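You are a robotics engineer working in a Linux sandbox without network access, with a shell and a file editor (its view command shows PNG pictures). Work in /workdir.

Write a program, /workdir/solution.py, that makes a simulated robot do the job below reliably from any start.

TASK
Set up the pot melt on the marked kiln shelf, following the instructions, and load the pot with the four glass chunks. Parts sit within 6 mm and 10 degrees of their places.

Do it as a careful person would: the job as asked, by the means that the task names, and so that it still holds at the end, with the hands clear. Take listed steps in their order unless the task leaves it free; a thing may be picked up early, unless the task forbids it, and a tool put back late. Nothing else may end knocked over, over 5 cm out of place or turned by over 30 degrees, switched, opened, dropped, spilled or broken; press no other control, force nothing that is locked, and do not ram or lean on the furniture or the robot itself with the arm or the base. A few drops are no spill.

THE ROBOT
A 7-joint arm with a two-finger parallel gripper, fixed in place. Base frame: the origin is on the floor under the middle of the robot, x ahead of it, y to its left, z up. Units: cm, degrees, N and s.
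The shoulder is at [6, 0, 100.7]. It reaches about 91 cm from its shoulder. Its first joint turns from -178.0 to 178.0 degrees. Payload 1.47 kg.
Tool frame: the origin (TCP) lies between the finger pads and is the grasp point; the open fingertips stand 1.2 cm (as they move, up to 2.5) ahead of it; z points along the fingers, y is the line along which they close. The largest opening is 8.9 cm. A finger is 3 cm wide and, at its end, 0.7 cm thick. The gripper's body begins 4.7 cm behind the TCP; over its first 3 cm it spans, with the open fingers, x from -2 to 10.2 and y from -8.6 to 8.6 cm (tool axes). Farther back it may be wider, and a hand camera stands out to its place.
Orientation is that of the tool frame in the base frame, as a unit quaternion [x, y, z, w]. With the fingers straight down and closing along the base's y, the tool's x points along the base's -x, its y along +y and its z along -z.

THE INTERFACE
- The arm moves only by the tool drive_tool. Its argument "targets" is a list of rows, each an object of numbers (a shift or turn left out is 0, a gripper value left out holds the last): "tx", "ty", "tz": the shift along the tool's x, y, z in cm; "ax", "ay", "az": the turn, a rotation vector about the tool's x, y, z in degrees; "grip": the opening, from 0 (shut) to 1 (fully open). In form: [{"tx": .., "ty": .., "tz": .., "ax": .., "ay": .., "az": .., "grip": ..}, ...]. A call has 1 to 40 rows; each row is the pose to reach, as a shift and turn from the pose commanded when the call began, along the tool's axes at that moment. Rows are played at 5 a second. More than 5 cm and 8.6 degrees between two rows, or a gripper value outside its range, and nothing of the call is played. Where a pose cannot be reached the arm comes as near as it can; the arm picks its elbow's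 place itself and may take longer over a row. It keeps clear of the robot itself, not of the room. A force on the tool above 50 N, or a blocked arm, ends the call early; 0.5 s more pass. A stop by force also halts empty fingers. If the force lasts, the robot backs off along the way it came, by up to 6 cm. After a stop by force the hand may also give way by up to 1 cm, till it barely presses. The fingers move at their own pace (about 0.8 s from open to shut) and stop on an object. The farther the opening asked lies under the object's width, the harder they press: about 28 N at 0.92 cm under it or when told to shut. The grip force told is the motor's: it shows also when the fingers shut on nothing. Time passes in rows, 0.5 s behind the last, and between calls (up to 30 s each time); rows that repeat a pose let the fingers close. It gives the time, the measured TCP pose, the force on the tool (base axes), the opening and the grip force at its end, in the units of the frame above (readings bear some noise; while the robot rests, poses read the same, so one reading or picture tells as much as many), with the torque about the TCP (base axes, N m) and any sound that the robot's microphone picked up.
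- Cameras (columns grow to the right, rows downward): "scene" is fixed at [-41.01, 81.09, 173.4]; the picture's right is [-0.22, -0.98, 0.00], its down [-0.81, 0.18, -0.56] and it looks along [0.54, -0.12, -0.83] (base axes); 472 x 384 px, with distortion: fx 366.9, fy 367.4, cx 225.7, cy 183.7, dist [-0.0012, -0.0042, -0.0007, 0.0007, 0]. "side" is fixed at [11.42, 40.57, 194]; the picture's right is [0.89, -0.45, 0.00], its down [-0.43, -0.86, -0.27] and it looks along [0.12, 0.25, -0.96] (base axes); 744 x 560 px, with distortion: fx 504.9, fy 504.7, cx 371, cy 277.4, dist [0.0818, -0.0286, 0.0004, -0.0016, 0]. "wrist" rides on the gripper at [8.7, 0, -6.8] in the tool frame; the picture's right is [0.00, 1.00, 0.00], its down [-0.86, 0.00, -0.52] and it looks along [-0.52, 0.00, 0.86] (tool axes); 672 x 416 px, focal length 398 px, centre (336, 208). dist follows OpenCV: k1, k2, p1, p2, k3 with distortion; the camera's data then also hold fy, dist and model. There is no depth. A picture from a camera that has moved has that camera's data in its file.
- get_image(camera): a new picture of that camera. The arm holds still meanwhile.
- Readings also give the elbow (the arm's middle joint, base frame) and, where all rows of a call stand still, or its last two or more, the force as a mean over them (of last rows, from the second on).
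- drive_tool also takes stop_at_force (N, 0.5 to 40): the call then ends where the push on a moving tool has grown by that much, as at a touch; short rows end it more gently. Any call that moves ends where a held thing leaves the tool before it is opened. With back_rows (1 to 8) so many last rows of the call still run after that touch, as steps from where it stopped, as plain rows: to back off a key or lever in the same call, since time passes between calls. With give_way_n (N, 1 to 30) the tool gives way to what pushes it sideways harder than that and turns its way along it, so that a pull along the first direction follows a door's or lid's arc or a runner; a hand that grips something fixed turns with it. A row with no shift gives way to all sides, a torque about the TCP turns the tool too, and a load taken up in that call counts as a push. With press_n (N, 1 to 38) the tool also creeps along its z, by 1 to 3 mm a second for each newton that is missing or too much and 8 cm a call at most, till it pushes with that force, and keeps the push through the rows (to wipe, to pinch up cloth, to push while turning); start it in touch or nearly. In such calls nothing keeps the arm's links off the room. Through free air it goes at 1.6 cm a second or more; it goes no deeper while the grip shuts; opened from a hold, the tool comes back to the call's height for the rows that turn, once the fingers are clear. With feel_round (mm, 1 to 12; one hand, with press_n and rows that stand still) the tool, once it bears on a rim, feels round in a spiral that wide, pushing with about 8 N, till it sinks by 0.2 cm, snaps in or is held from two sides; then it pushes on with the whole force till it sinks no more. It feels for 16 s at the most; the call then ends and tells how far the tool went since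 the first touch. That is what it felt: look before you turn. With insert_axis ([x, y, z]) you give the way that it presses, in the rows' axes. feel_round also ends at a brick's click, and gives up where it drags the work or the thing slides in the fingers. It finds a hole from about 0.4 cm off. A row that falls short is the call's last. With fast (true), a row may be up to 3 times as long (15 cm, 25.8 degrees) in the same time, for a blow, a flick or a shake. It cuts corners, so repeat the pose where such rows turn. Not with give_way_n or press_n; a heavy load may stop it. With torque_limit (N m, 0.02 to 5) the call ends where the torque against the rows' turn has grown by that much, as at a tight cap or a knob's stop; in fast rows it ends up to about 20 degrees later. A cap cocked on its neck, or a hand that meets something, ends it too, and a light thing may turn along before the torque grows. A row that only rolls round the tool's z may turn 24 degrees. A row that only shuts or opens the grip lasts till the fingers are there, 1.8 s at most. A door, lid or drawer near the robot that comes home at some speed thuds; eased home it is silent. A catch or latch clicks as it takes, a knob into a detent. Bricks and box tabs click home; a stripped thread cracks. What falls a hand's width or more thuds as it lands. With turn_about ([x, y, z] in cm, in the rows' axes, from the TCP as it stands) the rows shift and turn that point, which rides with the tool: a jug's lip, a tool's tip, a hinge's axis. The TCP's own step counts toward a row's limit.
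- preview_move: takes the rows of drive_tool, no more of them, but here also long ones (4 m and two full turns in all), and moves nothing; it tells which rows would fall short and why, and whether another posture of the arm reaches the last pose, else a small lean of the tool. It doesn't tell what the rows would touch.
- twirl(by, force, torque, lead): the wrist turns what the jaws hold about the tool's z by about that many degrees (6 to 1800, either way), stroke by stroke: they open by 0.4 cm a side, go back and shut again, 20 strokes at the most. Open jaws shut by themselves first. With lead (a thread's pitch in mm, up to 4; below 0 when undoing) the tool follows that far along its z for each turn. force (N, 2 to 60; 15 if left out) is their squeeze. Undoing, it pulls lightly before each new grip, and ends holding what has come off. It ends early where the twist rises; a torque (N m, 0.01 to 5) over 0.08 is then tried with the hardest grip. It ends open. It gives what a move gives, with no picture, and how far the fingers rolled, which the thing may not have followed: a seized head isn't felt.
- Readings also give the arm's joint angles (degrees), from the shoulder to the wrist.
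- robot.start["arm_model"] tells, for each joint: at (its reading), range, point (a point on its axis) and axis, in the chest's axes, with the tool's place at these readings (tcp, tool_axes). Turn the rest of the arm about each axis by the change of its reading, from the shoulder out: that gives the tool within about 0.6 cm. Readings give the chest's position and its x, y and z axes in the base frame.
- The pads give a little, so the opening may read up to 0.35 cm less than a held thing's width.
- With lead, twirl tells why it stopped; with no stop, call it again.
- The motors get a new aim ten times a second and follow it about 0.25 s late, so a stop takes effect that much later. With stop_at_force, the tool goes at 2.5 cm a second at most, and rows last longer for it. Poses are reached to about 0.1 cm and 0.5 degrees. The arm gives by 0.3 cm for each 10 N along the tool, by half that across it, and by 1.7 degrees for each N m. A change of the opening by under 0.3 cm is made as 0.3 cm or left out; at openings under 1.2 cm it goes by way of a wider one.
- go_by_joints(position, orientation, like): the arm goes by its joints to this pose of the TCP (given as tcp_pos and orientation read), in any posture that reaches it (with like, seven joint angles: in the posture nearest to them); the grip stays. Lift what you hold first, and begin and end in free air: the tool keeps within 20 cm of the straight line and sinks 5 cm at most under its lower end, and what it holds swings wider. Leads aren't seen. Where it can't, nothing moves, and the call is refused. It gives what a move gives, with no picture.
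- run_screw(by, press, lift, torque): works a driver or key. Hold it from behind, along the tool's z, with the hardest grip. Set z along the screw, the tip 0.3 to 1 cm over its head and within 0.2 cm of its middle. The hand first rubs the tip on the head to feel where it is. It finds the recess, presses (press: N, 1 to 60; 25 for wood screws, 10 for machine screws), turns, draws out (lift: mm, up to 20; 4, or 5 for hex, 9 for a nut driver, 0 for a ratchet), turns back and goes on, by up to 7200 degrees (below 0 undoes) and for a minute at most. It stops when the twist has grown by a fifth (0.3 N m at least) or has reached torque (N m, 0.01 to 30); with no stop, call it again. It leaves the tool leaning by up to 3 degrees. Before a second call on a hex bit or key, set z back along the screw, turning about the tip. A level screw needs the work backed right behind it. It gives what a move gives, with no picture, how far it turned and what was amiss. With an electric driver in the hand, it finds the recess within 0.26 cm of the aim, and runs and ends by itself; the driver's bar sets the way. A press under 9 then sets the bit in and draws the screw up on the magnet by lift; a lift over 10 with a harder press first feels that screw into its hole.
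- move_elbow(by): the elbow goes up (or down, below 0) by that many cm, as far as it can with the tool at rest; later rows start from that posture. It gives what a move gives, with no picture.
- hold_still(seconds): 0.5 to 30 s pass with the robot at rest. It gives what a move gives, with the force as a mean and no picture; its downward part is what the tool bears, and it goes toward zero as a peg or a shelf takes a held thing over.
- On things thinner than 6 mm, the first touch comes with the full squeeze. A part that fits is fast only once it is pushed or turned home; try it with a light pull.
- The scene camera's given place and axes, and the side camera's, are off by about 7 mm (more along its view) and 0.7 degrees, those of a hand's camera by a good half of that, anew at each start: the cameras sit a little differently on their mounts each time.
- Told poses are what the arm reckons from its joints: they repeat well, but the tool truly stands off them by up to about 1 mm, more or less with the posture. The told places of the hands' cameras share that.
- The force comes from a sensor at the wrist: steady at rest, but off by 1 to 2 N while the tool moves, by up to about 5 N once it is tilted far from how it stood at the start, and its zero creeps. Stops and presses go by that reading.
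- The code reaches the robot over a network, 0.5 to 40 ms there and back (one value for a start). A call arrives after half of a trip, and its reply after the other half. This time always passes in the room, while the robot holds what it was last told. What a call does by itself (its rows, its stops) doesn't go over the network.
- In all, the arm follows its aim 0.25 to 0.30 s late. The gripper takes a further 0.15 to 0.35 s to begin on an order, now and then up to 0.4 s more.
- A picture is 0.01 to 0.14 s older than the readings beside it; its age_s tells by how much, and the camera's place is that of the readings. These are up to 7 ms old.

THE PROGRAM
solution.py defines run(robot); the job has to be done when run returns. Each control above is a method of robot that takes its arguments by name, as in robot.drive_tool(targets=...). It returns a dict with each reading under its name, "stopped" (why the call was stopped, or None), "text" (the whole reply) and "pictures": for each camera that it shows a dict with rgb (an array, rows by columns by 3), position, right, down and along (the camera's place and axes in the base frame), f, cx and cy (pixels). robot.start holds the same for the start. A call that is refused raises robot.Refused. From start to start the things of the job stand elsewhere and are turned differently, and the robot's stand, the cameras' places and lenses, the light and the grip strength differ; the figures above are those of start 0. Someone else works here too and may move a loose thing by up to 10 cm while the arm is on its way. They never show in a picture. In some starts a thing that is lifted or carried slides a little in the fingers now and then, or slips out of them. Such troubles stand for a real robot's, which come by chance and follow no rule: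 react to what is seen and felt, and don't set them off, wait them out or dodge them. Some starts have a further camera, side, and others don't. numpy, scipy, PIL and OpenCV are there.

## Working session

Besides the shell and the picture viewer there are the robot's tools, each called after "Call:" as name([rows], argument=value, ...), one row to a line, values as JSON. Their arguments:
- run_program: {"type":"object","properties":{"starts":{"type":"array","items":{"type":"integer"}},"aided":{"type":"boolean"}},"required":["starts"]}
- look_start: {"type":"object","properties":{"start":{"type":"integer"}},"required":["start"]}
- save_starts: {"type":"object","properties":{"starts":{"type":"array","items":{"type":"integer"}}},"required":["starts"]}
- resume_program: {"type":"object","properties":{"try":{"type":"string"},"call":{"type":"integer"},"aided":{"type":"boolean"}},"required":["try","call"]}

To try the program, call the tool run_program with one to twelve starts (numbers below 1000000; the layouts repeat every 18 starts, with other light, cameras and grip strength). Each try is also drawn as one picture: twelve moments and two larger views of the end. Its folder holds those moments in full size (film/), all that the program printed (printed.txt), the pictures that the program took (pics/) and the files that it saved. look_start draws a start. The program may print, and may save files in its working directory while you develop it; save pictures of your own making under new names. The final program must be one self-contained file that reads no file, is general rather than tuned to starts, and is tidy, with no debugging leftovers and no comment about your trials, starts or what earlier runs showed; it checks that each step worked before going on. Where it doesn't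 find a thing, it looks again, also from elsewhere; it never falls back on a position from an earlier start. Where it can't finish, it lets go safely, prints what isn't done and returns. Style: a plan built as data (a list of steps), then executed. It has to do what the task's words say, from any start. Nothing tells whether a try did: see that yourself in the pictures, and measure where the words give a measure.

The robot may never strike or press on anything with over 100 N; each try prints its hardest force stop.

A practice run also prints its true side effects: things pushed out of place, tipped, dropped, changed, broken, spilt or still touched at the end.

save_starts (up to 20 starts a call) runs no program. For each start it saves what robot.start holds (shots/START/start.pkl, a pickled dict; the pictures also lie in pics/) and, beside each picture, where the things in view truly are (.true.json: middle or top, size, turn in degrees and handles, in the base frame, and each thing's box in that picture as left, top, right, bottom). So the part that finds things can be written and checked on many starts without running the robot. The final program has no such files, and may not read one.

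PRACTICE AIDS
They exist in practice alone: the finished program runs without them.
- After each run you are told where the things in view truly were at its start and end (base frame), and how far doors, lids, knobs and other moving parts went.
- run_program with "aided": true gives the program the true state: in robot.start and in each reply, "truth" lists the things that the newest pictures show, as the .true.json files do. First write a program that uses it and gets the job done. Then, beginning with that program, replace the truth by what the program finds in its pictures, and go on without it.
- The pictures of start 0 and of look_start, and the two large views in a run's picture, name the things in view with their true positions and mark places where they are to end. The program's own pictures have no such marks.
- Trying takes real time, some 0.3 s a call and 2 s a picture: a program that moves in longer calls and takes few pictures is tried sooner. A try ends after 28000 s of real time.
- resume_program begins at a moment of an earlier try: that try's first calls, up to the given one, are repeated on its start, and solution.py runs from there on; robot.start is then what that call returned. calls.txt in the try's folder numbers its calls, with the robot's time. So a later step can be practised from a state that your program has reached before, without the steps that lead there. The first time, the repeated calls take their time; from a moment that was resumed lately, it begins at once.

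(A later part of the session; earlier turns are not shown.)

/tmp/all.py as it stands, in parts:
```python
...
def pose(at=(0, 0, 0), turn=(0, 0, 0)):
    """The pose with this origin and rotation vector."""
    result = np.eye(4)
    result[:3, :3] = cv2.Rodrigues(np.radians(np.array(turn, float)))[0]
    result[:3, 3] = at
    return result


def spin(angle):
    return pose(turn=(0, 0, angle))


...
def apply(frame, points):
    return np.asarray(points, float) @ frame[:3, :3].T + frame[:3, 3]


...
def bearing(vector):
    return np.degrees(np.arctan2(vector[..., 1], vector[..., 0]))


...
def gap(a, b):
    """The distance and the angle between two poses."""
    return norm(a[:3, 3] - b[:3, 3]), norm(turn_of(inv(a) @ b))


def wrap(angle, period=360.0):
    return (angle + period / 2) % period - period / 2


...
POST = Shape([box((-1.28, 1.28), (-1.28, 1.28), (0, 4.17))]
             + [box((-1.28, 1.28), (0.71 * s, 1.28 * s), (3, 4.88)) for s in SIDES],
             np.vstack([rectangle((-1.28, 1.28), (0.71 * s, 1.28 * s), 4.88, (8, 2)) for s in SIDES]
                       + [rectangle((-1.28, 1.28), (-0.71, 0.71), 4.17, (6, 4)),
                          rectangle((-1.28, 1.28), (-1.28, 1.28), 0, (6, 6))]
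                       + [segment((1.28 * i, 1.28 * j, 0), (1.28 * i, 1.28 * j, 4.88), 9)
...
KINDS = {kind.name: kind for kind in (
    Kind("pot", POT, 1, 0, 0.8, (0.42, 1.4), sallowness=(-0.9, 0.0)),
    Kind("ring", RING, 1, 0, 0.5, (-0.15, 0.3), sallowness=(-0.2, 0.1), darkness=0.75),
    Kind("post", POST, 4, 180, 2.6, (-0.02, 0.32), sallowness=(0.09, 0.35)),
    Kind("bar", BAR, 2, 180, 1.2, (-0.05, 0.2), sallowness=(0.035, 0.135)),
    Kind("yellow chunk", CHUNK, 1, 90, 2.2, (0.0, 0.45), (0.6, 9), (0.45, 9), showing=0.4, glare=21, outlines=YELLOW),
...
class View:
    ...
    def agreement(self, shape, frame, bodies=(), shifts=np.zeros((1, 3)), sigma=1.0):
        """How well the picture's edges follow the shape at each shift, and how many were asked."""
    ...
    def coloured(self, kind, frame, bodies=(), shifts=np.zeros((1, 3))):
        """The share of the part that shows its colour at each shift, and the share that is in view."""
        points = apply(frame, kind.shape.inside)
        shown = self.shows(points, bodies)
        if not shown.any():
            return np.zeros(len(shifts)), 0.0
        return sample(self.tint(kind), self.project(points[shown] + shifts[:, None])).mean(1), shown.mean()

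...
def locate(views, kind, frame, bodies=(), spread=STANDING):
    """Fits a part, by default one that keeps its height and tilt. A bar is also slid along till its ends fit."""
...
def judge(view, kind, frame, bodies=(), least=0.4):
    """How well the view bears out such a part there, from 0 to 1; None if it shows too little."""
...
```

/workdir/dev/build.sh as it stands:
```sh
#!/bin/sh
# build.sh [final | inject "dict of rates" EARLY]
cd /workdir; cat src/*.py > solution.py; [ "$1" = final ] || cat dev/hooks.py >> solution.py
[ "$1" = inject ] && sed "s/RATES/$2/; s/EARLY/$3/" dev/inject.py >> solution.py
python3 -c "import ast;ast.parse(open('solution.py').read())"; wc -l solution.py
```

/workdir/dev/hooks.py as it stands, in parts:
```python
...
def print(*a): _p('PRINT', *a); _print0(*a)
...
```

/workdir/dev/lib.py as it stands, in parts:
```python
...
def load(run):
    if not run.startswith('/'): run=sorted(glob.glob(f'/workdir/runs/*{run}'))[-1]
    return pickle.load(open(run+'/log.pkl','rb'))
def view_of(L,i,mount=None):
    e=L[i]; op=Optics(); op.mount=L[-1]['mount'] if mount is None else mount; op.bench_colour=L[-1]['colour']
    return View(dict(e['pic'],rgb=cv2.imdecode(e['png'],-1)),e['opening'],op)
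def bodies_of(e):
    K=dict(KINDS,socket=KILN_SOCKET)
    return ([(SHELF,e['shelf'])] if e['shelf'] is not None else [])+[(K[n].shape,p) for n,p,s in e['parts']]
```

```bash
cd /workdir; cp -r src /tmp/src_v20; dev/build.sh final; grep -n "met something" -B8 -A3 runs/020_start28/trace.txt | cut -c1-220 | head -90
```

```text
1894 solution.py
79-[565]   FIND_AGAIN bar (16.98 52.50 69.12 y74.9 t0.1) missing [] pic 88
80-[568] bar cost 0.4 open 3.2 tilt 0/0 roll 4/-84 spare 18.7/24.5
81-[572]   aim pic 90 (16.99 52.35 68.53 y74.5 t0.0) err [-0.01  0.05  0.03] a-0 tilt0 q [104  33 -28 113  24  40 -13]
82-[576]   aim pic 91 (17.00 52.35 68.53 y74.5 t0.0) err [-0.    0.05  0.03] a-1 tilt0 q [103  40 -25 111  28  35 -15]
83-[580]   held pic 92 sc 0.84 [ 0.   -0.    2.82] (17.11 52.38 71.56 y74.5 t0.3) err [0.01 0.18 0.06] a-1 tilt0 open 1.19
84-[585]   held pic 93 sc 0.86 [ 0.   -0.    2.82] (38.57 34.96 77.95 y130.7 t0.1) err [-0.03  0.16  0.05] a-0 tilt0 open 1.19
85-[587]   held pic 94 sc 0.86 [ 0.   -0.    2.82] (38.71 35.07 75.50 y131.2 t0.5) err [-0.09  0.17  0.  ] a0 tilt0 open 1.19
86-[594]    stopped: touch [0.5, 0.0, 0.3]
87:[594] PRINT Putting a bar in the far notches: the bar met something above its place.
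88-[606]    stopped: touch [0.6, 0.4, 0.2]
89-[606]   release [-21.67  17.33  -5.6 ] a 56.6 z -0.00 q [102  39 -24 111  27  35 -15]
90-[624] INSPECT pic 97 post 0.81 post 0.83 post 0.79 post 0.79 ring 0.84
91-[627] bar cost 0.4 open 3.2 tilt 0/0 roll 4/-84 spare 18.8/24.5
92-[632]   aim pic 99 (16.98 52.33 68.53 y74.5 t0.0) err [-0.02  0.13  0.03] a-1 tilt0 q [ 96  31 -18 113  15  38  -6]
93-[635]   aim pic 100 (16.96 52.33 68.53 y74.4 t0.0) err [-0.04  0.13  0.03] a-1 tilt0 q [ 94  38 -16 112  18  33  -9]
94-[639]   held pic 101 sc 0.84 [0.   0.   2.77] (17.00 52.30 71.58 y74.2 t0.5) err [ 0.    0.1  -0.02] a0 tilt0 open 1.19
95-[644]   held pic 102 sc 0.88 [0.   0.   2.77] (38.83 35.23 78.22 y131.2 t0.4) err [0.02 0.13 0.02] a0 tilt1 open 1.19
96-[646]   held pic 103 sc 0.86 [0.   0.   2.77] (38.65 35.09 75.45 y131.7 t0.4) err [-0.05  0.09  0.05] a-0 tilt0 open 1.19
97-[653]    stopped: touch [0.4, -0.3, -0.1]
98:[653] PRINT Putting a bar in the far notches: the bar met something above its place.
99-[665]    stopped: touch [0.6, 0.0, -0.6]
100-[665]   release [-21.76  17.27  -5.57] a 56.9 z 0.03 q [ 94  38 -16 112  18  33  -9]
101-[683] INSPECT pic 106 post 0.82 post 0.81 post 0.80 post 0.79 ring 0.84
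102-[686] bar cost 0.4 open 3.2 tilt 0/0 roll 4/-84 spare 18.8/24.5
103-[690]   aim pic 108 (16.95 52.36 68.53 y74.4 t0.0) err [-0.05  0.06  0.03] a0 tilt0 q [ 88  30 -10 113   9  37  -2]
104-[694]   aim pic 109 (16.93 52.36 68.53 y74.3 t0.0) err [-0.07  0.06  0.03] a0 tilt0 q [ 87  37  -8 112  10  32  -3]
105-[698]   held pic 110 sc 0.84 [0.   0.   2.74] (16.92 52.35 71.58 y74.3 t0.5) err [-0.08  0.05  0.08] a0 tilt0 open 1.19
106-[703]   held pic 111 sc 0.88 [0.   0.   2.74] (38.72 35.21 78.14 y131.4 t0.1) err [0.02 0.11 0.04] a0 tilt1 open 1.19
107-[705]   held pic 112 sc 0.89 [0.   0.   2.74] (38.70 35.14 75.40 y131.4 t0.1) err [0.   0.04 0.  ] a0 tilt1 open 1.19
108-[712]    stopped: touch [0.3, -0.2, 0.4]
109:[712] PRINT Putting a bar in the far notches: the bar met something above its place.
110-[725]    stopped: touch [0.5, -0.3, 1.7]
111-[725]   release [-21.8   17.33  -5.58] a 57.1 z 0.02 q [ 86  37  -8 112  10  32  -3]
112-[742] INSPECT pic 115 post 0.81 post 0.83 post 0.79 post 0.79 ring 0.84
113-[746] bar cost 0.4 open 3.2 tilt 0/0 roll 4/-84 spare 18.7/24.5
114-[750]   aim pic 117 (16.92 52.44 68.53 y74.2 t0.0) err [-0.08  0.04  0.03] a0 tilt0 q [ 79  30  -1 113   1  37   3]
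115-[754]   aim pic 118 (16.92 52.44 68.53 y74.2 t0.0) err [-0.08  0.04  0.03] a0 tilt0 q [ 79  36  -1 113   0  31   4]
116-[757]   held pic 119 sc 0.84 [ 0.   -0.    2.72] (16.94 52.52 71.61 y74.1 t0.5) err [-0.07  0.11  0.01] a0 tilt0 open 1.19
117-[762]   held pic 120 sc 0.87 [0.   0.   2.72] (38.72 35.10 78.05 y131.4 t0.3) err [0.03 0.1  0.05] a0 tilt1 open 1.19
118-[764]   held pic 121 sc 0.85 [0.   0.   2.72] (38.70 35.09 75.42 y131.3 t0.3) err [0.   0.09 0.02] a0 tilt1 open 1.19
119-[771]    stopped: touch [0.6, -0.1, -0.7]
120:[771] PRINT Putting a bar in the far notches: the bar met something above its place.
121-[784]    stopped: touch [0.6, -0.1, -0.3]
122-[784]   release [-21.79  17.43  -5.62] a 57.3 z -0.02 q [ 78  36   0 113   0  31   4]
123-[802] INSPECT pic 124 post 0.82 post 0.83 post 0.79 post 0.79 ring 0.84
```

Call:
run_program(starts=[102])

```text
start 102: the program ran to its end; ended at 612 s after 358 calls; force stops 0; side effects: none; picture: runs/021_start102/film.png
truly, at the start (base frame, cm): marked kiln shelf middle [45.2, 42.2, 69.2], turned -40.0 degrees; steel ring middle [32.1, 57.0, 69.6], turned 69.0 degrees; notched kiln post middle [16.7, 55.0, 71.0], turned -36.0 degrees; notched kiln post middle [8.7, 61.6, 71.0], turned -42.0 degrees; notched kiln post middle [22.1, 63.7, 71.0], turned -47.0 degrees; notched kiln post middle [19.6, 49.8, 71.0], turned -72.0 degrees; ceramic bar middle [54.6, 31.8, 69.1], turned 43.0 degrees; ceramic bar middle [60.6, 30.3, 69.1], turned 45.0 degrees; clay melt pot middle [69.1, 20.9, 71.3], turned 35.0 degrees; blue glass chunk middle [62.1, 15.5, 69.5], turned -61.0 degrees; white glass chunk middle [57.1, 12.8, 69.4], turned -21.0 degrees; green glass chunk middle [43.8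, 22.7, 69.5], turned -14.0 degrees; yellow glass chunk middle [46.1, 16.7, 69.5], turned -177.0 degrees; glass kiln plug middle [42.4, 63.3, 79.5], turned -45.0 degrees
truly, at the end (base frame, cm): marked kiln shelf middle [45.2, 42.2, 69.2], turned -40.0 degrees; steel ring middle [45.4, 42.1, 71.0], turned 104.0 degrees; notched kiln post middle [52.7, 39.6, 72.4], turned -40.0 degrees; notched kiln post middle [38.0, 44.5, 72.4], turned -40.0 degrees; notched kiln post middle [49.0, 35.2, 72.4], turned -40.0 degrees; notched kiln post middle [41.6, 49.0, 72.4], turned -40.0 degrees; ceramic bar middle [43.4, 39.9, 74.7], turned 140.0 degrees; ceramic bar middle [47.2, 44.2, 74.7], turned -40.0 degrees; clay melt pot middle [45.4, 42.1, 77.5], turned 25.0 degrees; blue glass chunk middle [47.6, 42.3, 76.9], turned -49.0 degrees; white glass chunk middle [45.3, 43.9, 76.8], turned -47.0 degrees; green glass chunk middle [45.4, 40.5, 76.9], turned 53.0 degrees; yellow glass chunk middle [43.6, 42.0, 76.9], turned -131.0 degrees; glass kiln plug middle [42.4, 63.3, 79.5], turned -45.0 degrees; leaflet middle [74.3, 57.5, 81.8], turned -43.0 degrees; glass rod middle [52.5, 86.2, 86.8], turned -45.0 degrees
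truly, parts that move: program dial turns from 0 (shut) to 240 (open) degrees: 0 at the start, 0 to 0 on the way, 0 at the end; kiln power switch turns from 0 (shut) to 24 (open) degrees: 0 at the start, 0 to 0 on the way, 0 at the end
Putting a post on the near left square: the post was not where it had been.
The pot melt is set up and loaded.
```

```bash
cd /workdir; sed -n 1,78p runs/020_start28/trace.txt | cut -c1-200; sed -n 124,150p runs/020_start28/trace.txt | cut -c1-200; cat dev/show.py dev/lib.py
```

```text
[56] shelf (36.42 33.10 68.54 y-49.1 t0.0) [ 0.23 -0.12  0.19] [0.21 0.23 0.1 ] pics 6
[81] survey pics 12 pot 0.94/4 ring 0.90/4 post 0.84/2 post 0.84/2 post 0.82/4 post 0.79/2 bar 0.92/5 bar 0.91/5 yell 0.82/2 gree 0.89/4 blue 0.86/3 whit 0.63/2 sock 0.72/4
[113] ring cost 0.1 open 3.0 tilt 0/0 roll -22/-0 spare 24.5/27.6
[116]   aim pic 13 (19.04 44.09 68.54 y-0.0 t0.0) err [-0.06  0.09  0.04] a-0 tilt0 q [ 76  20  -8 127   5  33 -26]
[120]   aim pic 14 (19.04 44.09 68.54 y0.0 t0.0) err [-0.06  0.09  0.04] a0 tilt0 q [ 76  29  -7 127   9  25 -29]
[124]   held pic 15 sc 0.89 [ 0.02 -5.01  2.91] (19.02 44.16 71.50 y-0.0 t0.2) err [-0.08  0.05  0.  ] a-0 tilt0 open 0.49
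[129] INJECT drop ring [39.7 29.3 79.5] shelf frame [ 5.  -0.  10.9]
[132] PRINT Putting the ring on the circle: injected slip.
[156]   CLOSE ring (37.38 31.76 69.94 y-0.0 t0.0) sc 0.83 True err [-0.02  0.06  0.04] a-0 tilt0 pic 20
[156]   FIND_AGAIN ring (36.43 33.04 68.54 y0.0 t0.0) missing [] pic 20
[166] INSPECT pic 23 
[168] ring cost 0.0 open 3.0 tilt 0/0 roll -6/-0 spare 27.4/27.6
[171]   aim pic 25 (37.40 31.81 69.94 y-0.0 t0.0) err [-0.    0.11  0.04] a-0 tilt0 q [ 67  16 -28 133  13  33 -16]
[175]   aim pic 26 (37.39 31.80 69.94 y0.0 t0.0) err [-0.01  0.1   0.04] a-0 tilt0 q [ 65  26 -24 132  22  26 -22]
[179]   held pic 27 sc 0.85 [-0.02 -5.01  2.89] (37.45 31.92 72.93 y-0.4 t0.4) err [-0.05  0.12  0.03] a0 tilt0 open 0.49
[183]   held pic 28 sc 0.85 [-0.02 -5.01  2.9 ] (36.40 33.16 73.89 y-4.3 t0.0) err [-0.    0.06 -0.01] a0 tilt0 open 0.49
[186]   held pic 29 sc 0.82 [-0.02 -5.    2.9 ] (36.50 33.12 70.77 y-4.4 t0.2) err [-0.    0.12 -0.03] a0 tilt0 open 0.49
[193]    stopped: touch [0.3, 0.2, 0.8]
[193]   release [ 0.02  0.01 -0.  ] a 0.3 z 1.40 q [ 67  25 -24 133  24  26 -17]
[199]   check pic 30 (-0.02 0.10 1.40 y44.8 t0.0) err [0.09 0.17 0.04] a0 tilt0 sc 0.83
[205] post cost 0.3 open 4.6 tilt 0/0 roll 38/14 spare 26.3/23.3
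[208]   aim pic 32 (5.44 46.10 68.54 y141.9 t0.0) err [-0.06  0.1  -0.02] a-0 tilt0 q [ 93  14  -2 130   1  35  38]
[212]   aim pic 33 (5.38 46.05 68.54 y142.2 t0.0) err [-0.12  0.05 -0.02] a0 tilt0 q [ 92  23  -2 130   1  26  38]
[216]   held pic 34 sc 0.76 [-0.04  0.01  4.95] (5.40 46.24 71.54 y141.9 t0.1) err [-0.    0.13 -0.02] a-0 tilt0 open 2.59
[223]   held pic 35 sc 0.70 [-0.05  0.01  4.96] (33.85 40.53 73.94 y130.5 t0.3) err [-0.04  0.12 -0.02] a1 tilt0 open 2.59
[225]   held pic 36 sc 0.72 [-0.06  0.01  4.97] (33.93 40.46 70.70 y131.0 t0.3) err [ 0.02  0.05 -0.06] a-0 tilt0 open 2.59
[232]    stopped: touch [0.4, 0.0, 0.6]
[232]   release [0.   0.03 0.  ] a 0.2 z 1.40 q [ 68  26 -12 123  10  32   7]
[238]   check pic 37 (-7.24 2.96 1.40 y-179.9 t0.0) err [ 0.02  0.11 -0.02] a-0 tilt0 sc 0.81
[243] post cost 0.7 open 4.6 tilt 0/0 roll -56/87 spare 20.2/24.8
[247]   aim pic 39 (7.18 52.26 68.54 y144.7 t0.0) err [-0.02  0.06 -0.02] a-0 tilt0 q [ 85  24   4 116  -2  41 -55]
[252]   aim pic 40 (7.19 52.24 68.54 y145.4 t0.0) err [-0.01  0.04 -0.02] a0 tilt0 q [ 85  32   4 116  -4  32 -53]
[255]   held pic 41 sc 0.79 [-0.05  0.    4.88] (7.21 52.33 71.57 y144.8 t0.3) err [-0.09  0.12  0.01] a-0 tilt0 open 2.59
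[269]   held pic 42 sc 0.75 [-0.11  0.    4.9 ] (43.32 29.61 73.91 y-49.2 t0.1) err [ 0.03  0.01 -0.05] a-0 tilt0 open 2.59
[271]   held pic 43 sc 0.78 [-0.15  0.    4.93] (43.33 29.57 70.70 y-49.2 t0.1) err [ 0.03  0.07 -0.06] a-0 tilt0 open 2.59
[273]    stopped: touch [0.4, 0.1, 0.7]
[273]   release [-0.02  0.   -0.01] a 0.1 z 1.39 q [ 69  27 -30 126  25  32  69]
[279]   check pic 44 (7.22 2.92 1.40 y-0.0 t0.0) err [ 0.06  0.06 -0.02] a-0 tilt0 sc 0.86
[288] post cost 0.7 open 4.6 tilt 0/0 roll 66/16 spare 17.5/28.9
[292]   aim pic 46 (1.96 54.73 68.54 y118.8 t0.0) err [-0.04  0.03 -0.02] a-0 tilt0 q [113  29 -20 109  14  44  57]
[297]   aim pic 47 (1.94 54.71 68.54 y118.7 t0.0) err [-0.06  0.01 -0.02] a-0 tilt0 q [110  36 -16 109  17  36  54]
[300]   held pic 48 sc 0.73 [0.01 0.   4.91] (1.91 54.73 71.57 y118.9 t0.4) err [-0.07  0.04 -0.09] a-0 tilt0 open 2.59
[307]   held pic 49 sc 0.68 [0.03 0.01 4.91] (29.49 36.57 73.96 y130.7 t0.1) err [-0.01  0.06 -0.  ] a-0 tilt0 open 2.59
[310]   held pic 50 sc 0.69 [0.01 0.01 4.93] (29.51 36.72 70.74 y130.7 t0.3) err [ 0.01  0.13 -0.02] a-0 tilt0 open 2.59
[317]    stopped: touch [-0.2, -0.3, 0.7]
[317]   release [ 0.01 -0.05  0.02] a 0.2 z 1.42 q [ 87  21 -28 135  20  29   2]
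[322]   check pic 51 (-7.17 -2.88 1.40 y179.7 t0.0) err [ 0.05  0.03 -0.02] a-0 tilt0 sc 0.87
[327] post cost 0.9 open 4.6 tilt 0/0 roll 64/-3 spare 12.9/30.6
[331]   aim pic 53 (19.67 57.97 68.54 y102.9 t0.0) err [-0.03  0.07 -0.02] a-0 tilt0 q [ 98  39 -26  96  21  50  51]
[336]   aim pic 54 (19.65 58.00 68.54 y102.5 t0.0) err [-0.05  0.1  -0.02] a-0 tilt0 q [ 98  46 -25  96  25  44  49]
[339]   held pic 55 sc 0.78 [0.  0.  4.9] (19.66 57.92 71.55 y102.7 t0.4) err [-0.05  0.03 -0.01] a-0 tilt0 open 2.59
[347]   held pic 56 sc 0.70 [-0.01  0.    4.93] (38.96 25.75 73.96 y130.7 t0.2) err [-0.05  0.05  0.  ] a-0 tilt0 open 2.59
[349]   held pic 57 sc 0.69 [-0.01  0.    4.93] (38.98 25.83 70.79 y130.7 t0.2) err [-0.03  0.03 -0.07] a-0 tilt0 open 2.59
[356]    stopped: touch [-0.4, 0.1, 0.8]
[356]   release [0.08 0.01 0.  ] a 0.5 z 1.40 q [ 74  20 -33 139  23  27 -20]
[362]   check pic 58 (7.20 -2.79 1.40 y-179.7 t0.0) err [ 0.03  0.13 -0.02] a0 tilt0 sc 0.87
[367] bar cost 1.2 open 3.2 tilt 0/0 roll -13/-84 spare 23.3/24.6
[371]   aim pic 60 (49.71 21.80 68.53 y39.6 t0.0) err [0.01 0.1  0.03] a-0 tilt0 q [ 66  30 -39 123  31  38 -35]
[375]   aim pic 61 (49.70 21.81 68.53 y39.6 t0.0) err [0.   0.11 0.03] a-0 tilt0 q [ 61  36 -33 122  37  32 -39]
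[379]   held pic 62 sc 0.86 [-0.    0.    2.76] (49.66 21.85 71.51 y39.7 t0.3) err [0.06 0.15 0.01] a-0 tilt0 open 1.19
[385] INJECT drop bar [38.7 35.  81. ] shelf frame [ 0.   3.  12.5]
[388] PRINT Putting a bar in the far notches: injected slip.
[416]   CLOSE bar (51.01 51.47 68.17 y139.5 t1.2) sc 0.42 False err [ 9.91 15.68 -4.53] a33 tilt35 pic 67
[416]   CLOSE bar (54.30 48.72 68.53 y137.8 t0.0) sc 0.69 False err [13.2  12.92 -4.17] a32 tilt35 pic 67
[416]   CLOSE bar (54.34 48.68 68.53 y137.8 t0.0) sc 0.68 False err [13.24 12.88 -4.17] a32 tilt35 pic 67
[434]   CLOSE bar (53.97 48.43 69.87 y133.5 t1.5) sc 0.51 False err [12.86 12.62 -2.83] a27 tilt35 pic 70
[482]   CLOSE bar (41.11 35.64 72.51 y106.2 t22.9) sc 0.76 True err [ 0.13  0.04 -0.23] a0 tilt35 pic 74
[482]   FIND_AGAIN bar (38.74 35.06 68.53 y39.6 t0.0) missing [] pic 74
[505] INSPECT pic 77 post 0.82 post 0.70 post 0.80 post 0.78 ring 0.82
[508] bar cost 1.4 open 3.2 tilt 18/25 roll -56/3 spare 17.8/27.7
[511]   aim pic 79 (41.21 35.41 72.51 y106.3 t22.9) err [ 0.23 -0.19 -0.23] a0 tilt35 q [ 77  31 -44 107  38  68 -85]
[517]   aim pic 80 (41.05 35.79 72.51 y106.0 t22.9) err [ 0.07  0.19 -0.23] a-0 tilt35 q [ 73  40 -39 107  45  60 -91]
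[522]   held pic 81 sc 0.85 [-0.25  0.    2.45] (41.06 35.80 75.57 y105.9 t23.1) err [-0.12  0.1  -0.28] a-0 tilt23 open 1.19
[530]   held pic 82 sc 0.90 [-0.25 -0.    2.45] (16.91 52.63 72.51 y75.0 t0.1) err [ 0.01  0.23 -0.29] a-0 tilt1 open 1.19
[532]   held pic 83 sc 0.90 [-0.25 -0.    2.45] (16.94 52.65 69.73 y74.9 t0.1) err [ 0.04  0.16 -0.27] a-0 tilt1 open 1.19
[538]    stopped: touch [0.6, 0.3, 0.0]
[538]   release [ 0.05 -0.09  0.59] a 0.1 z 0.58 q [101  37 -13 120  97   0 -79]
[565]   CLOSE bar (17.00 52.33 68.53 y74.5 t0.0) sc 0.88 True err [0.   0.03 0.03] a-1 tilt0 pic 88
[806] bar cost 0.4 open 3.2 tilt 0/0 roll 4/-84 spare 18.6/24.5
[810]   aim pic 126 (16.94 52.57 68.53 y74.2 t0.0) err [-0.06  0.07  0.03] a0 tilt0 q [ 69  30   9 112  -8  38   9]
[814]   aim pic 127 (16.96 52.56 68.53 y74.2 t0.0) err [-0.04  0.06  0.03] a0 tilt0 q [ 70  37   8 112  -9  32  10]
[818]   held pic 128 sc 0.85 [ 0.   -0.    2.87] (17.03 52.71 71.51 y73.8 t0.3) err [0.03 0.21 0.01] a-0 tilt1 open 1.19
[822]   held pic 129 sc 0.88 [0.   0.   2.87] (38.65 35.01 78.16 y131.6 t0.1) err [-0.05  0.11 -0.04] a-0 tilt0 open 1.19
[824]   held pic 130 sc 0.88 [0.   0.   2.87] (38.68 35.03 75.33 y131.5 t0.1) err [-0.02  0.13  0.03] a-0 tilt0 open 1.19
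[832]    stopped: touch [0.3, -0.7, 0.9]
[832]   release [-0.02 -0.    0.  ] a 0.4 z 5.60 q [ 36  21  11 126  -8  34 -79]
[838]   check pic 131 (0.03 2.99 5.60 y-179.3 t0.0) err [0.01 0.13 0.04] a-0 tilt0 sc 0.88
[845] bar cost 3.2 open 3.2 tilt 16/16 roll -20/-88 spare 36.8/30.2
[850]   aim pic 133 (44.23 22.37 68.53 y48.9 t0.0) err [0.03 0.07 0.03] a-0 tilt0 q [ 27   9   6 152  40   5 -56]
[854]   aim pic 134 (44.24 22.37 68.52 y49.0 t0.0) err [0.04 0.07 0.02] a-0 tilt0 q [ 13  22  22 147  57  -4 -73]
[857]   held pic 135 sc 0.85 [2.72 0.   4.06] (44.28 22.41 71.52 y48.8 t0.3) err [0.08 0.11 0.02] a-0 tilt0 open 1.19
[863]   held pic 136 sc 0.84 [2.72 0.   4.06] (34.23 31.29 78.13 y131.0 t0.1) err [ 0.03  0.09 -0.07] a-0 tilt0 open 1.19
[865]   held pic 137 sc 0.89 [2.72 0.   4.06] (34.25 31.31 75.50 y131.0 t0.0) err [ 0.04  0.11 -0.  ] a-0 tilt0 open 1.19
[873]    stopped: touch [0.9, -0.3, 0.0]
[873]   release [ 0.01  0.02 -0.08] a 0.4 z 5.52 q [  31   13    7  138   27   33 -117]
[879]   check pic 138 (0.04 -2.79 5.60 y-179.6 t0.0) err [0.05 0.04 0.04] a0 tilt0 sc 0.95
[887] pot cost 0.2 open 3.0 tilt 9/9 roll -54/-3 spare 22.1/27.7
[891]   aim pic 140 (60.46 17.82 68.54 y0.0 t0.0) err [0.06 0.12 0.04] a-0 tilt0 q [ 12  21  10 120 -17  32 -39]
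[895]   aim pic 141 (60.44 17.82 68.54 y0.0 t0.0) err [0.04 0.12 0.04] a-0 tilt0 q [ 15  31   6 120 -22  23 -35]
[899]   held pic 142 sc 0.77 [0.01 3.57 5.77] (60.43 17.88 71.48 y-0.2 t0.5) err [ 0.15  0.08 -0.02] a-0 tilt0 open 0.84
[902] INJECT drop pot [47.2 25.2 83. ] shelf frame [13.   3.  14.5]
[905] PRINT Putting the pot on the bars: injected slip.
[930]   CLOSE pot (49.58 22.70 68.54 y0.1 t0.0) sc 0.91 True err [0.08 0.1  0.04] a0 tilt0 pic 147
[930]   FIND_AGAIN pot (51.38 23.64 68.54 y0.0 t0.0) missing [] pic 147
[941] INSPECT pic 150 post 0.80 post 0.82 post 0.76 post 0.78 bar 0.81 ring 0.73 bar 0.87
from lib import *
# show.py run cols scale idx... ; overlay uses the belief at the NEXT picture when idx has a +
L=load(sys.argv[1]); tiles=[]
for a in sys.argv[4:]:
    i=int(a.rstrip('+n')); e=L[min(i+1,len(L)-1)] if a.endswith('+') else L[i]
    im=overlay(view_of(L,i),[] if a.endswith('n') else bodies_of(e),float(sys.argv[3])); cv2.putText(im,'%s t=%.0f'%(a,L[i]['t']),(5,18),0,.6,(255,255,0),2); tiles.append(im)
save(tiles,int(sys.argv[2]))
import sys, pickle, glob, time
src=''.join(open(f).read() for f in sorted(glob.glob('/workdir/src/*.py')))
exec(compile(src,'/tmp/all.py','exec')); open('/tmp/all.py','w').write(src)
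np.set_printoptions(suppress=True,linewidth=200,precision=3)
def kind_of(name):
    for k in KINDS:
        if k.split()[0] in name.split() and ('chunk' in k)==('chunk' in name): return KINDS[k]
def overlay(view,bodies,k=1.0,gamma=0.8,crop=None):
    s=view.signal; g=s[...,0]+(s[...,2]-s[...,1])/4.5
    rgb=np.dstack([g+s[...,1]/1.5,g,g-s[...,2]/1.5]).clip(0,255)
    im=cv2.resize((255*(rgb/255)**gamma).astype(np.uint8),None,fx=k,fy=k,interpolation=cv2.INTER_CUBIC)
    for i,(shape,frame) in enumerate(bodies):
        e=view.edges_of(shape,frame,bodies[:i]+bodies[i+1:]) 
        for u in view.project(apply(frame,e[:,:3])): cv2.circle(im,tuple(np.round(((u+.5)*k-.5)*8).astype(int)),7,(0,255,0),-1,cv2.LINE_AA,3)
    return im
def save(tiles,cols,f='/tmp/a.png'):
    tiles=list(tiles)
    while len(tiles)%cols: tiles.append(tiles[0]*0)
    cv2.imwrite(f,np.vstack([np.hstack(tiles[i:i+cols]) for i in range(0,len(tiles),cols)])[...,::-1])
def load(run):
    if not run.startswith('/'): run=sorted(glob.glob(f'/workdir/runs/*{run}'))[-1]
    return pickle.load(open(run+'/log.pkl','rb'))
def view_of(L,i,mount=None):
    e=L[i]; op=Optics(); op.mount=L[-1]['mount'] if mount is None else mount; op.bench_colour=L[-1]['colour']
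    return View(dict(e['pic'],rgb=cv2.imdecode(e['png'],-1)),e['opening'],op)
def bodies_of(e):
    K=dict(KINDS,socket=KILN_SOCKET)
    return ([(SHELF,e['shelf'])] if e['shelf'] is not None else [])+[(K[n].shape,p) for n,p,s in e['parts']]
```

```bash
cd /workdir; ls runs/020_start28; awk '$0 ~ /(58[5-9]|59[0-9]|64[5-9]|65[0-4])\./' runs/020_start28/calls.txt | cut -c1-260 | head -40; cd dev; PYTHONPATH=. python3 - <<'E'
from lib import *
L=load('020_start28')
for i in (93,94,103,112,121,130):
    e=L[i]; S=e['shelf']
    T=e['truth']
    sh=[t for t in T if 'shelf' in t['name']][0]; St=pose(sh['centre'],(0,0,sh['yaw']))
    if (St[:2,1]@S[:2,1])<0: St=St@spin(180)
    print(i, 'shelf err', np.round(S[:3,3]-sh['centre'],2), np.round(bearing(S[:3,0])-bearing(St[:3,0]),2))
    for t in T:
        if 'post' in t['name'] or 'bar' in t['name']:
            c=apply(inv(St),t['centre'])
            if abs(c[1]-2.9)<1.5 and abs(c[0])<9: print('   true',t['name'],np.round(c,2),round(wrap(t['yaw']-sh['yaw'],180),1),t.get('tilt'))
    for n,p,s in e['parts']:
        if n=='post':
            c=apply(inv(S),p[:3,3])
            if c[1]>0: print('   bel',np.round(c,2), round(wrap(bearing(p[:3,0])-bearing(S[:3,0]),180),1))
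E
```

```text
calls.txt
film
film.png
log.pkl
pics
printed.txt
solution.py
trace.txt
296 586.8 s drive_tool
297 586.8 s get_image
298 588.1 s drive_tool
299 589.3 s drive_tool
300 590.5 s drive_tool
301 591.7 s drive_tool
302 593.7 s drive_tool
303 595.1 s drive_tool
304 596.3 s drive_tool
305 599.4 s drive_tool
332 645.9 s drive_tool
333 645.9 s get_image
334 647.2 s drive_tool
335 648.4 s drive_tool
336 649.5 s drive_tool
337 650.7 s drive_tool
338 652.7 s drive_tool
339 654.0 s drive_toolTraceback (most recent call last):
  File "<stdin>", line 1, in <module>
  File "/workdir/dev/lib.py", line 3, in <module>
    exec(compile(src,'/tmp/all.py','exec')); open('/tmp/all.py','w').write(src)
    ~~~~^^^^^^^^^^^^^^^^^^^^^^^^^^^^^^^^^^^
  File "/tmp/all.py", line 11, in <module>
    import cv2
ModuleNotFoundError: No module named 'cv2'
```

```bash
cd /workdir/dev; python3 - <<'E'
from lib import *
L=load('020_start28')
for i in (93,94,103,112,121,130):
    e=L[i]; S=e['shelf']
    T=e['truth']
    sh=[t for t in T if 'shelf' in t['name']][0]; St=pose(sh['centre'],(0,0,sh['yaw']))
    if (St[:2,1]@S[:2,1])<0: St=St@spin(180)
    print(i, 'shelf err', np.round(S[:3,3]-sh['centre'],2), np.round(bearing(S[:3,0])-bearing(St[:3,0]),2))
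    for t in T:
        if 'post' in t['name'] or 'bar' in t['name']:
            c=apply(inv(St),t['centre'])
            if abs(c[1]-2.9)<1.5 and abs(c[0])<9: print('   true',t['name'],np.round(c,2),round(wrap(t['yaw']-sh['yaw'],180),1),t.get('tilt'))
    for n,p,s in e['parts']:
        if n=='post':
            c=apply(inv(S),p[:3,3])
            if c[1]>0: print('   bel',np.round(c,2), round(wrap(bearing(p[:3,0])-bearing(S[:3,0]),180),1))
E
python3 show.py 020_start28 2 1.3 94 103 112 130
```

```text
93 shelf err [ 0.02  0.1  -0.66] -0.09
   true notched kiln post [-7.22  2.97  3.2 ] 0.0 0
   true notched kiln post [7.22 3.13 3.2 ] -7.0 0
   true ceramic bar [0.08 2.84 9.3 ] 0.0 0
   bel [-7.22  2.96  1.4 ] 0.1
   bel [7.21 2.99 1.4 ] -4.8
94 shelf err [ 0.02  0.1  -0.66] -0.09
   true notched kiln post [-7.22  2.97  3.2 ] 0.0 0
   true notched kiln post [7.22 3.13 3.2 ] -7.0 0
   true ceramic bar [0.14 3.06 6.9 ] 0.0 0
   bel [-7.22  2.96  1.4 ] 0.1
   bel [7.21 2.99 1.4 ] -4.8
103 shelf err [ 0.02  0.1  -0.66] -0.09
   true notched kiln post [-7.22  2.97  3.2 ] 0.0 0
   true notched kiln post [7.22 3.13 3.2 ] -6.0 0
   true ceramic bar [-0.    3.05  6.8 ] 1.0 0
   bel [-7.21  2.97  1.4 ] 0.6
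   bel [7.23 3.06 1.4 ] -6.1
112 shelf err [ 0.02  0.1  -0.66] -0.09
   true notched kiln post [-7.22  2.97  3.2 ] 0.0 0
   true notched kiln post [7.22 3.13 3.2 ] -5.0 0
   true ceramic bar [-0.08  3.11  6.8 ] 0.0 1
   bel [-7.21  2.95  1.4 ] 0.8
   bel [7.27 3.08 1.4 ] -4.9
121 shelf err [ 0.02  0.1  -0.66] -0.09
   true notched kiln post [-7.22  2.97  3.2 ] 0.0 0
   true notched kiln post [7.22 3.13 3.2 ] -3.0 0
   true ceramic bar [-0.    3.05  6.8 ] 0.0 1
   bel [-7.19  2.95  1.4 ] 0.6
   bel [7.32 3.09 1.4 ] -3.5
130 shelf err [ 0.02  0.1  -0.66] -0.09
   true notched kiln post [-7.22  2.97  3.2 ] 1.0 0
   true notched kiln post [7.3  3.06 3.2 ] 0.0 0
   true ceramic bar [0.07 2.98 6.7 ] 1.0 0
   bel [-7.2   2.91  1.4 ] 0.8
   bel [7.29 3.05 1.4 ] -0.4
```

View /tmp/a.png

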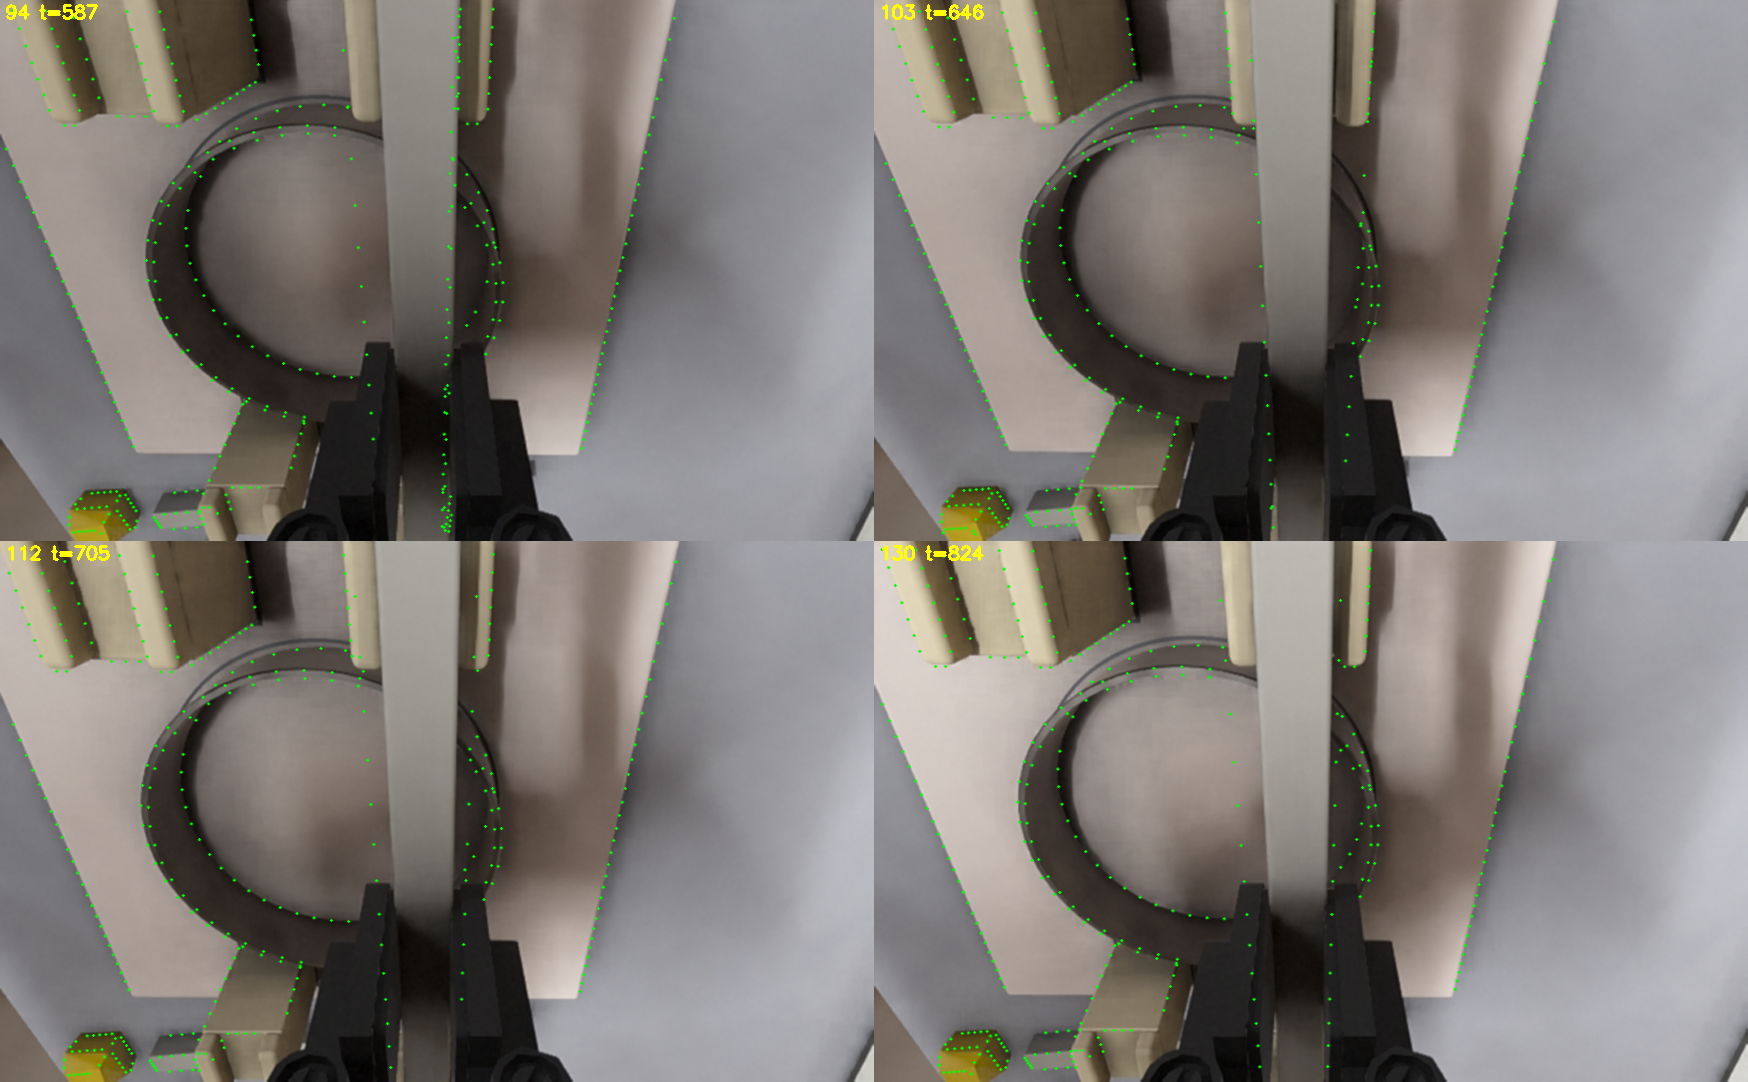

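```bash
cd /workdir; grep -n "is to rest on" -B6 -A6 runs/020_start24/trace.txt | cut -c1-200; cd dev; python3 - <<'E'
from lib import *
L=load('020_start24')
i=89
e=L[i]; v=view_of(L,i); B=bodies_of(e)
for k,(n,p,s) in enumerate(e['parts']):
    if n=='post':
        others=[b for j,b in enumerate(B) if j!=k+1]
        if e['held']:
            others=[(sh,fr) for (sh,fr) in others]
        f=locate([v],KINDS['post'],p,others)
        print(s, judge(v,KINDS['post'],p,others), judge(v,KINDS['post'],f,others), v.coloured(KINDS['post'],f,others), v.agreement(POST,f,others), gap(f,p))
E
python3 show.py 020_start24 2 1.3 89+ 89n
```

```text
75-[508]   check pic 84 (7.22 -2.75 1.40 y-180.0 t0.0) err [ 0.06 -0.01 -0.07] a0 tilt0 sc 0.72
76-[512] bar cost 2.0 open 3.2 tilt 16/16 roll -7/89 spare 22.4/19.8
77-[517]   aim pic 86 (54.63 29.12 68.48 y37.4 t0.0) err [ 0.03  0.02 -0.02] a0 tilt0 q [ 46  29 -14 122  27  16 -28]
78-[520]   aim pic 87 (54.63 29.11 68.48 y37.5 t0.0) err [ 0.03  0.01 -0.02] a1 tilt0 q [ 41  36  -8 120  31  10 -31]
79-[524]   held pic 88 sc 0.75 [-0.17  0.    3.25] (54.76 29.13 71.57 y37.4 t0.0) err [ 0.16  0.13 -0.03] a0 tilt0 open 1.2
80-[530]   held pic 89 sc 0.78 [-0.17  0.    3.25] (40.08 39.79 78.04 y-38.8 t0.1) err [ 0.08 -0.01  0.14] a0 tilt0 open 1.2
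81:[530] PRINT Putting a bar in the far notches: what the bar is to rest on is not seen in its place.
82-[536] INJECT drop bar [54.  28.6 79.5] shelf frame [17.9  3.  11. ]
83-[539] PRINT Putting a bar in the far notches: injected slip.
84-[564]   CLOSE bar (54.32 29.17 68.48 y35.9 t0.0) sc 0.87 True err [ 0.02  0.07 -0.02] a-0 tilt0 pic 94
85-[564]   FIND_AGAIN bar (54.62 29.05 68.48 y37.5 t0.0) missing [] pic 94
86-[575] INSPECT pic 97 ring 0.81 post 0.79 post 0.75 post 0.77 post 0.80
87-[578] bar cost 2.1 open 3.2 tilt 8/8 roll -5/89 spare 19.3/20.1
a post on the far left square 0.04692431709784954 0.024479023593774053 (array([0.054], dtype=float32), np.float64(0.6666666666666666)) (array([0.318]), 47) (np.float64(0.13209702053541925), np.float64(0.27935015550432385))
a post on the near right square 0.8220863344689006 0.8402029273384334 (array([1.], dtype=float32), np.float64(1.0)) (array([0.84]), 79) (np.float64(0.047616304111221544), np.float64(0.22449945127425808))
a post on the near left square 0.6854091671227232 0.6864010485688264 (array([0.917], dtype=float32), np.float64(0.5)) (array([0.686]), 31) (np.float64(0.05265926330455765), np.float64(0.5155137999324311))
a post on the far right square 0.3745355017639408 0.3945629022074691 (array([0.53], dtype=float32), np.float64(1.0)) (array([0.522]), 66) (np.float64(0.06638387258067636), np.float64(0.33975872169706967))
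```

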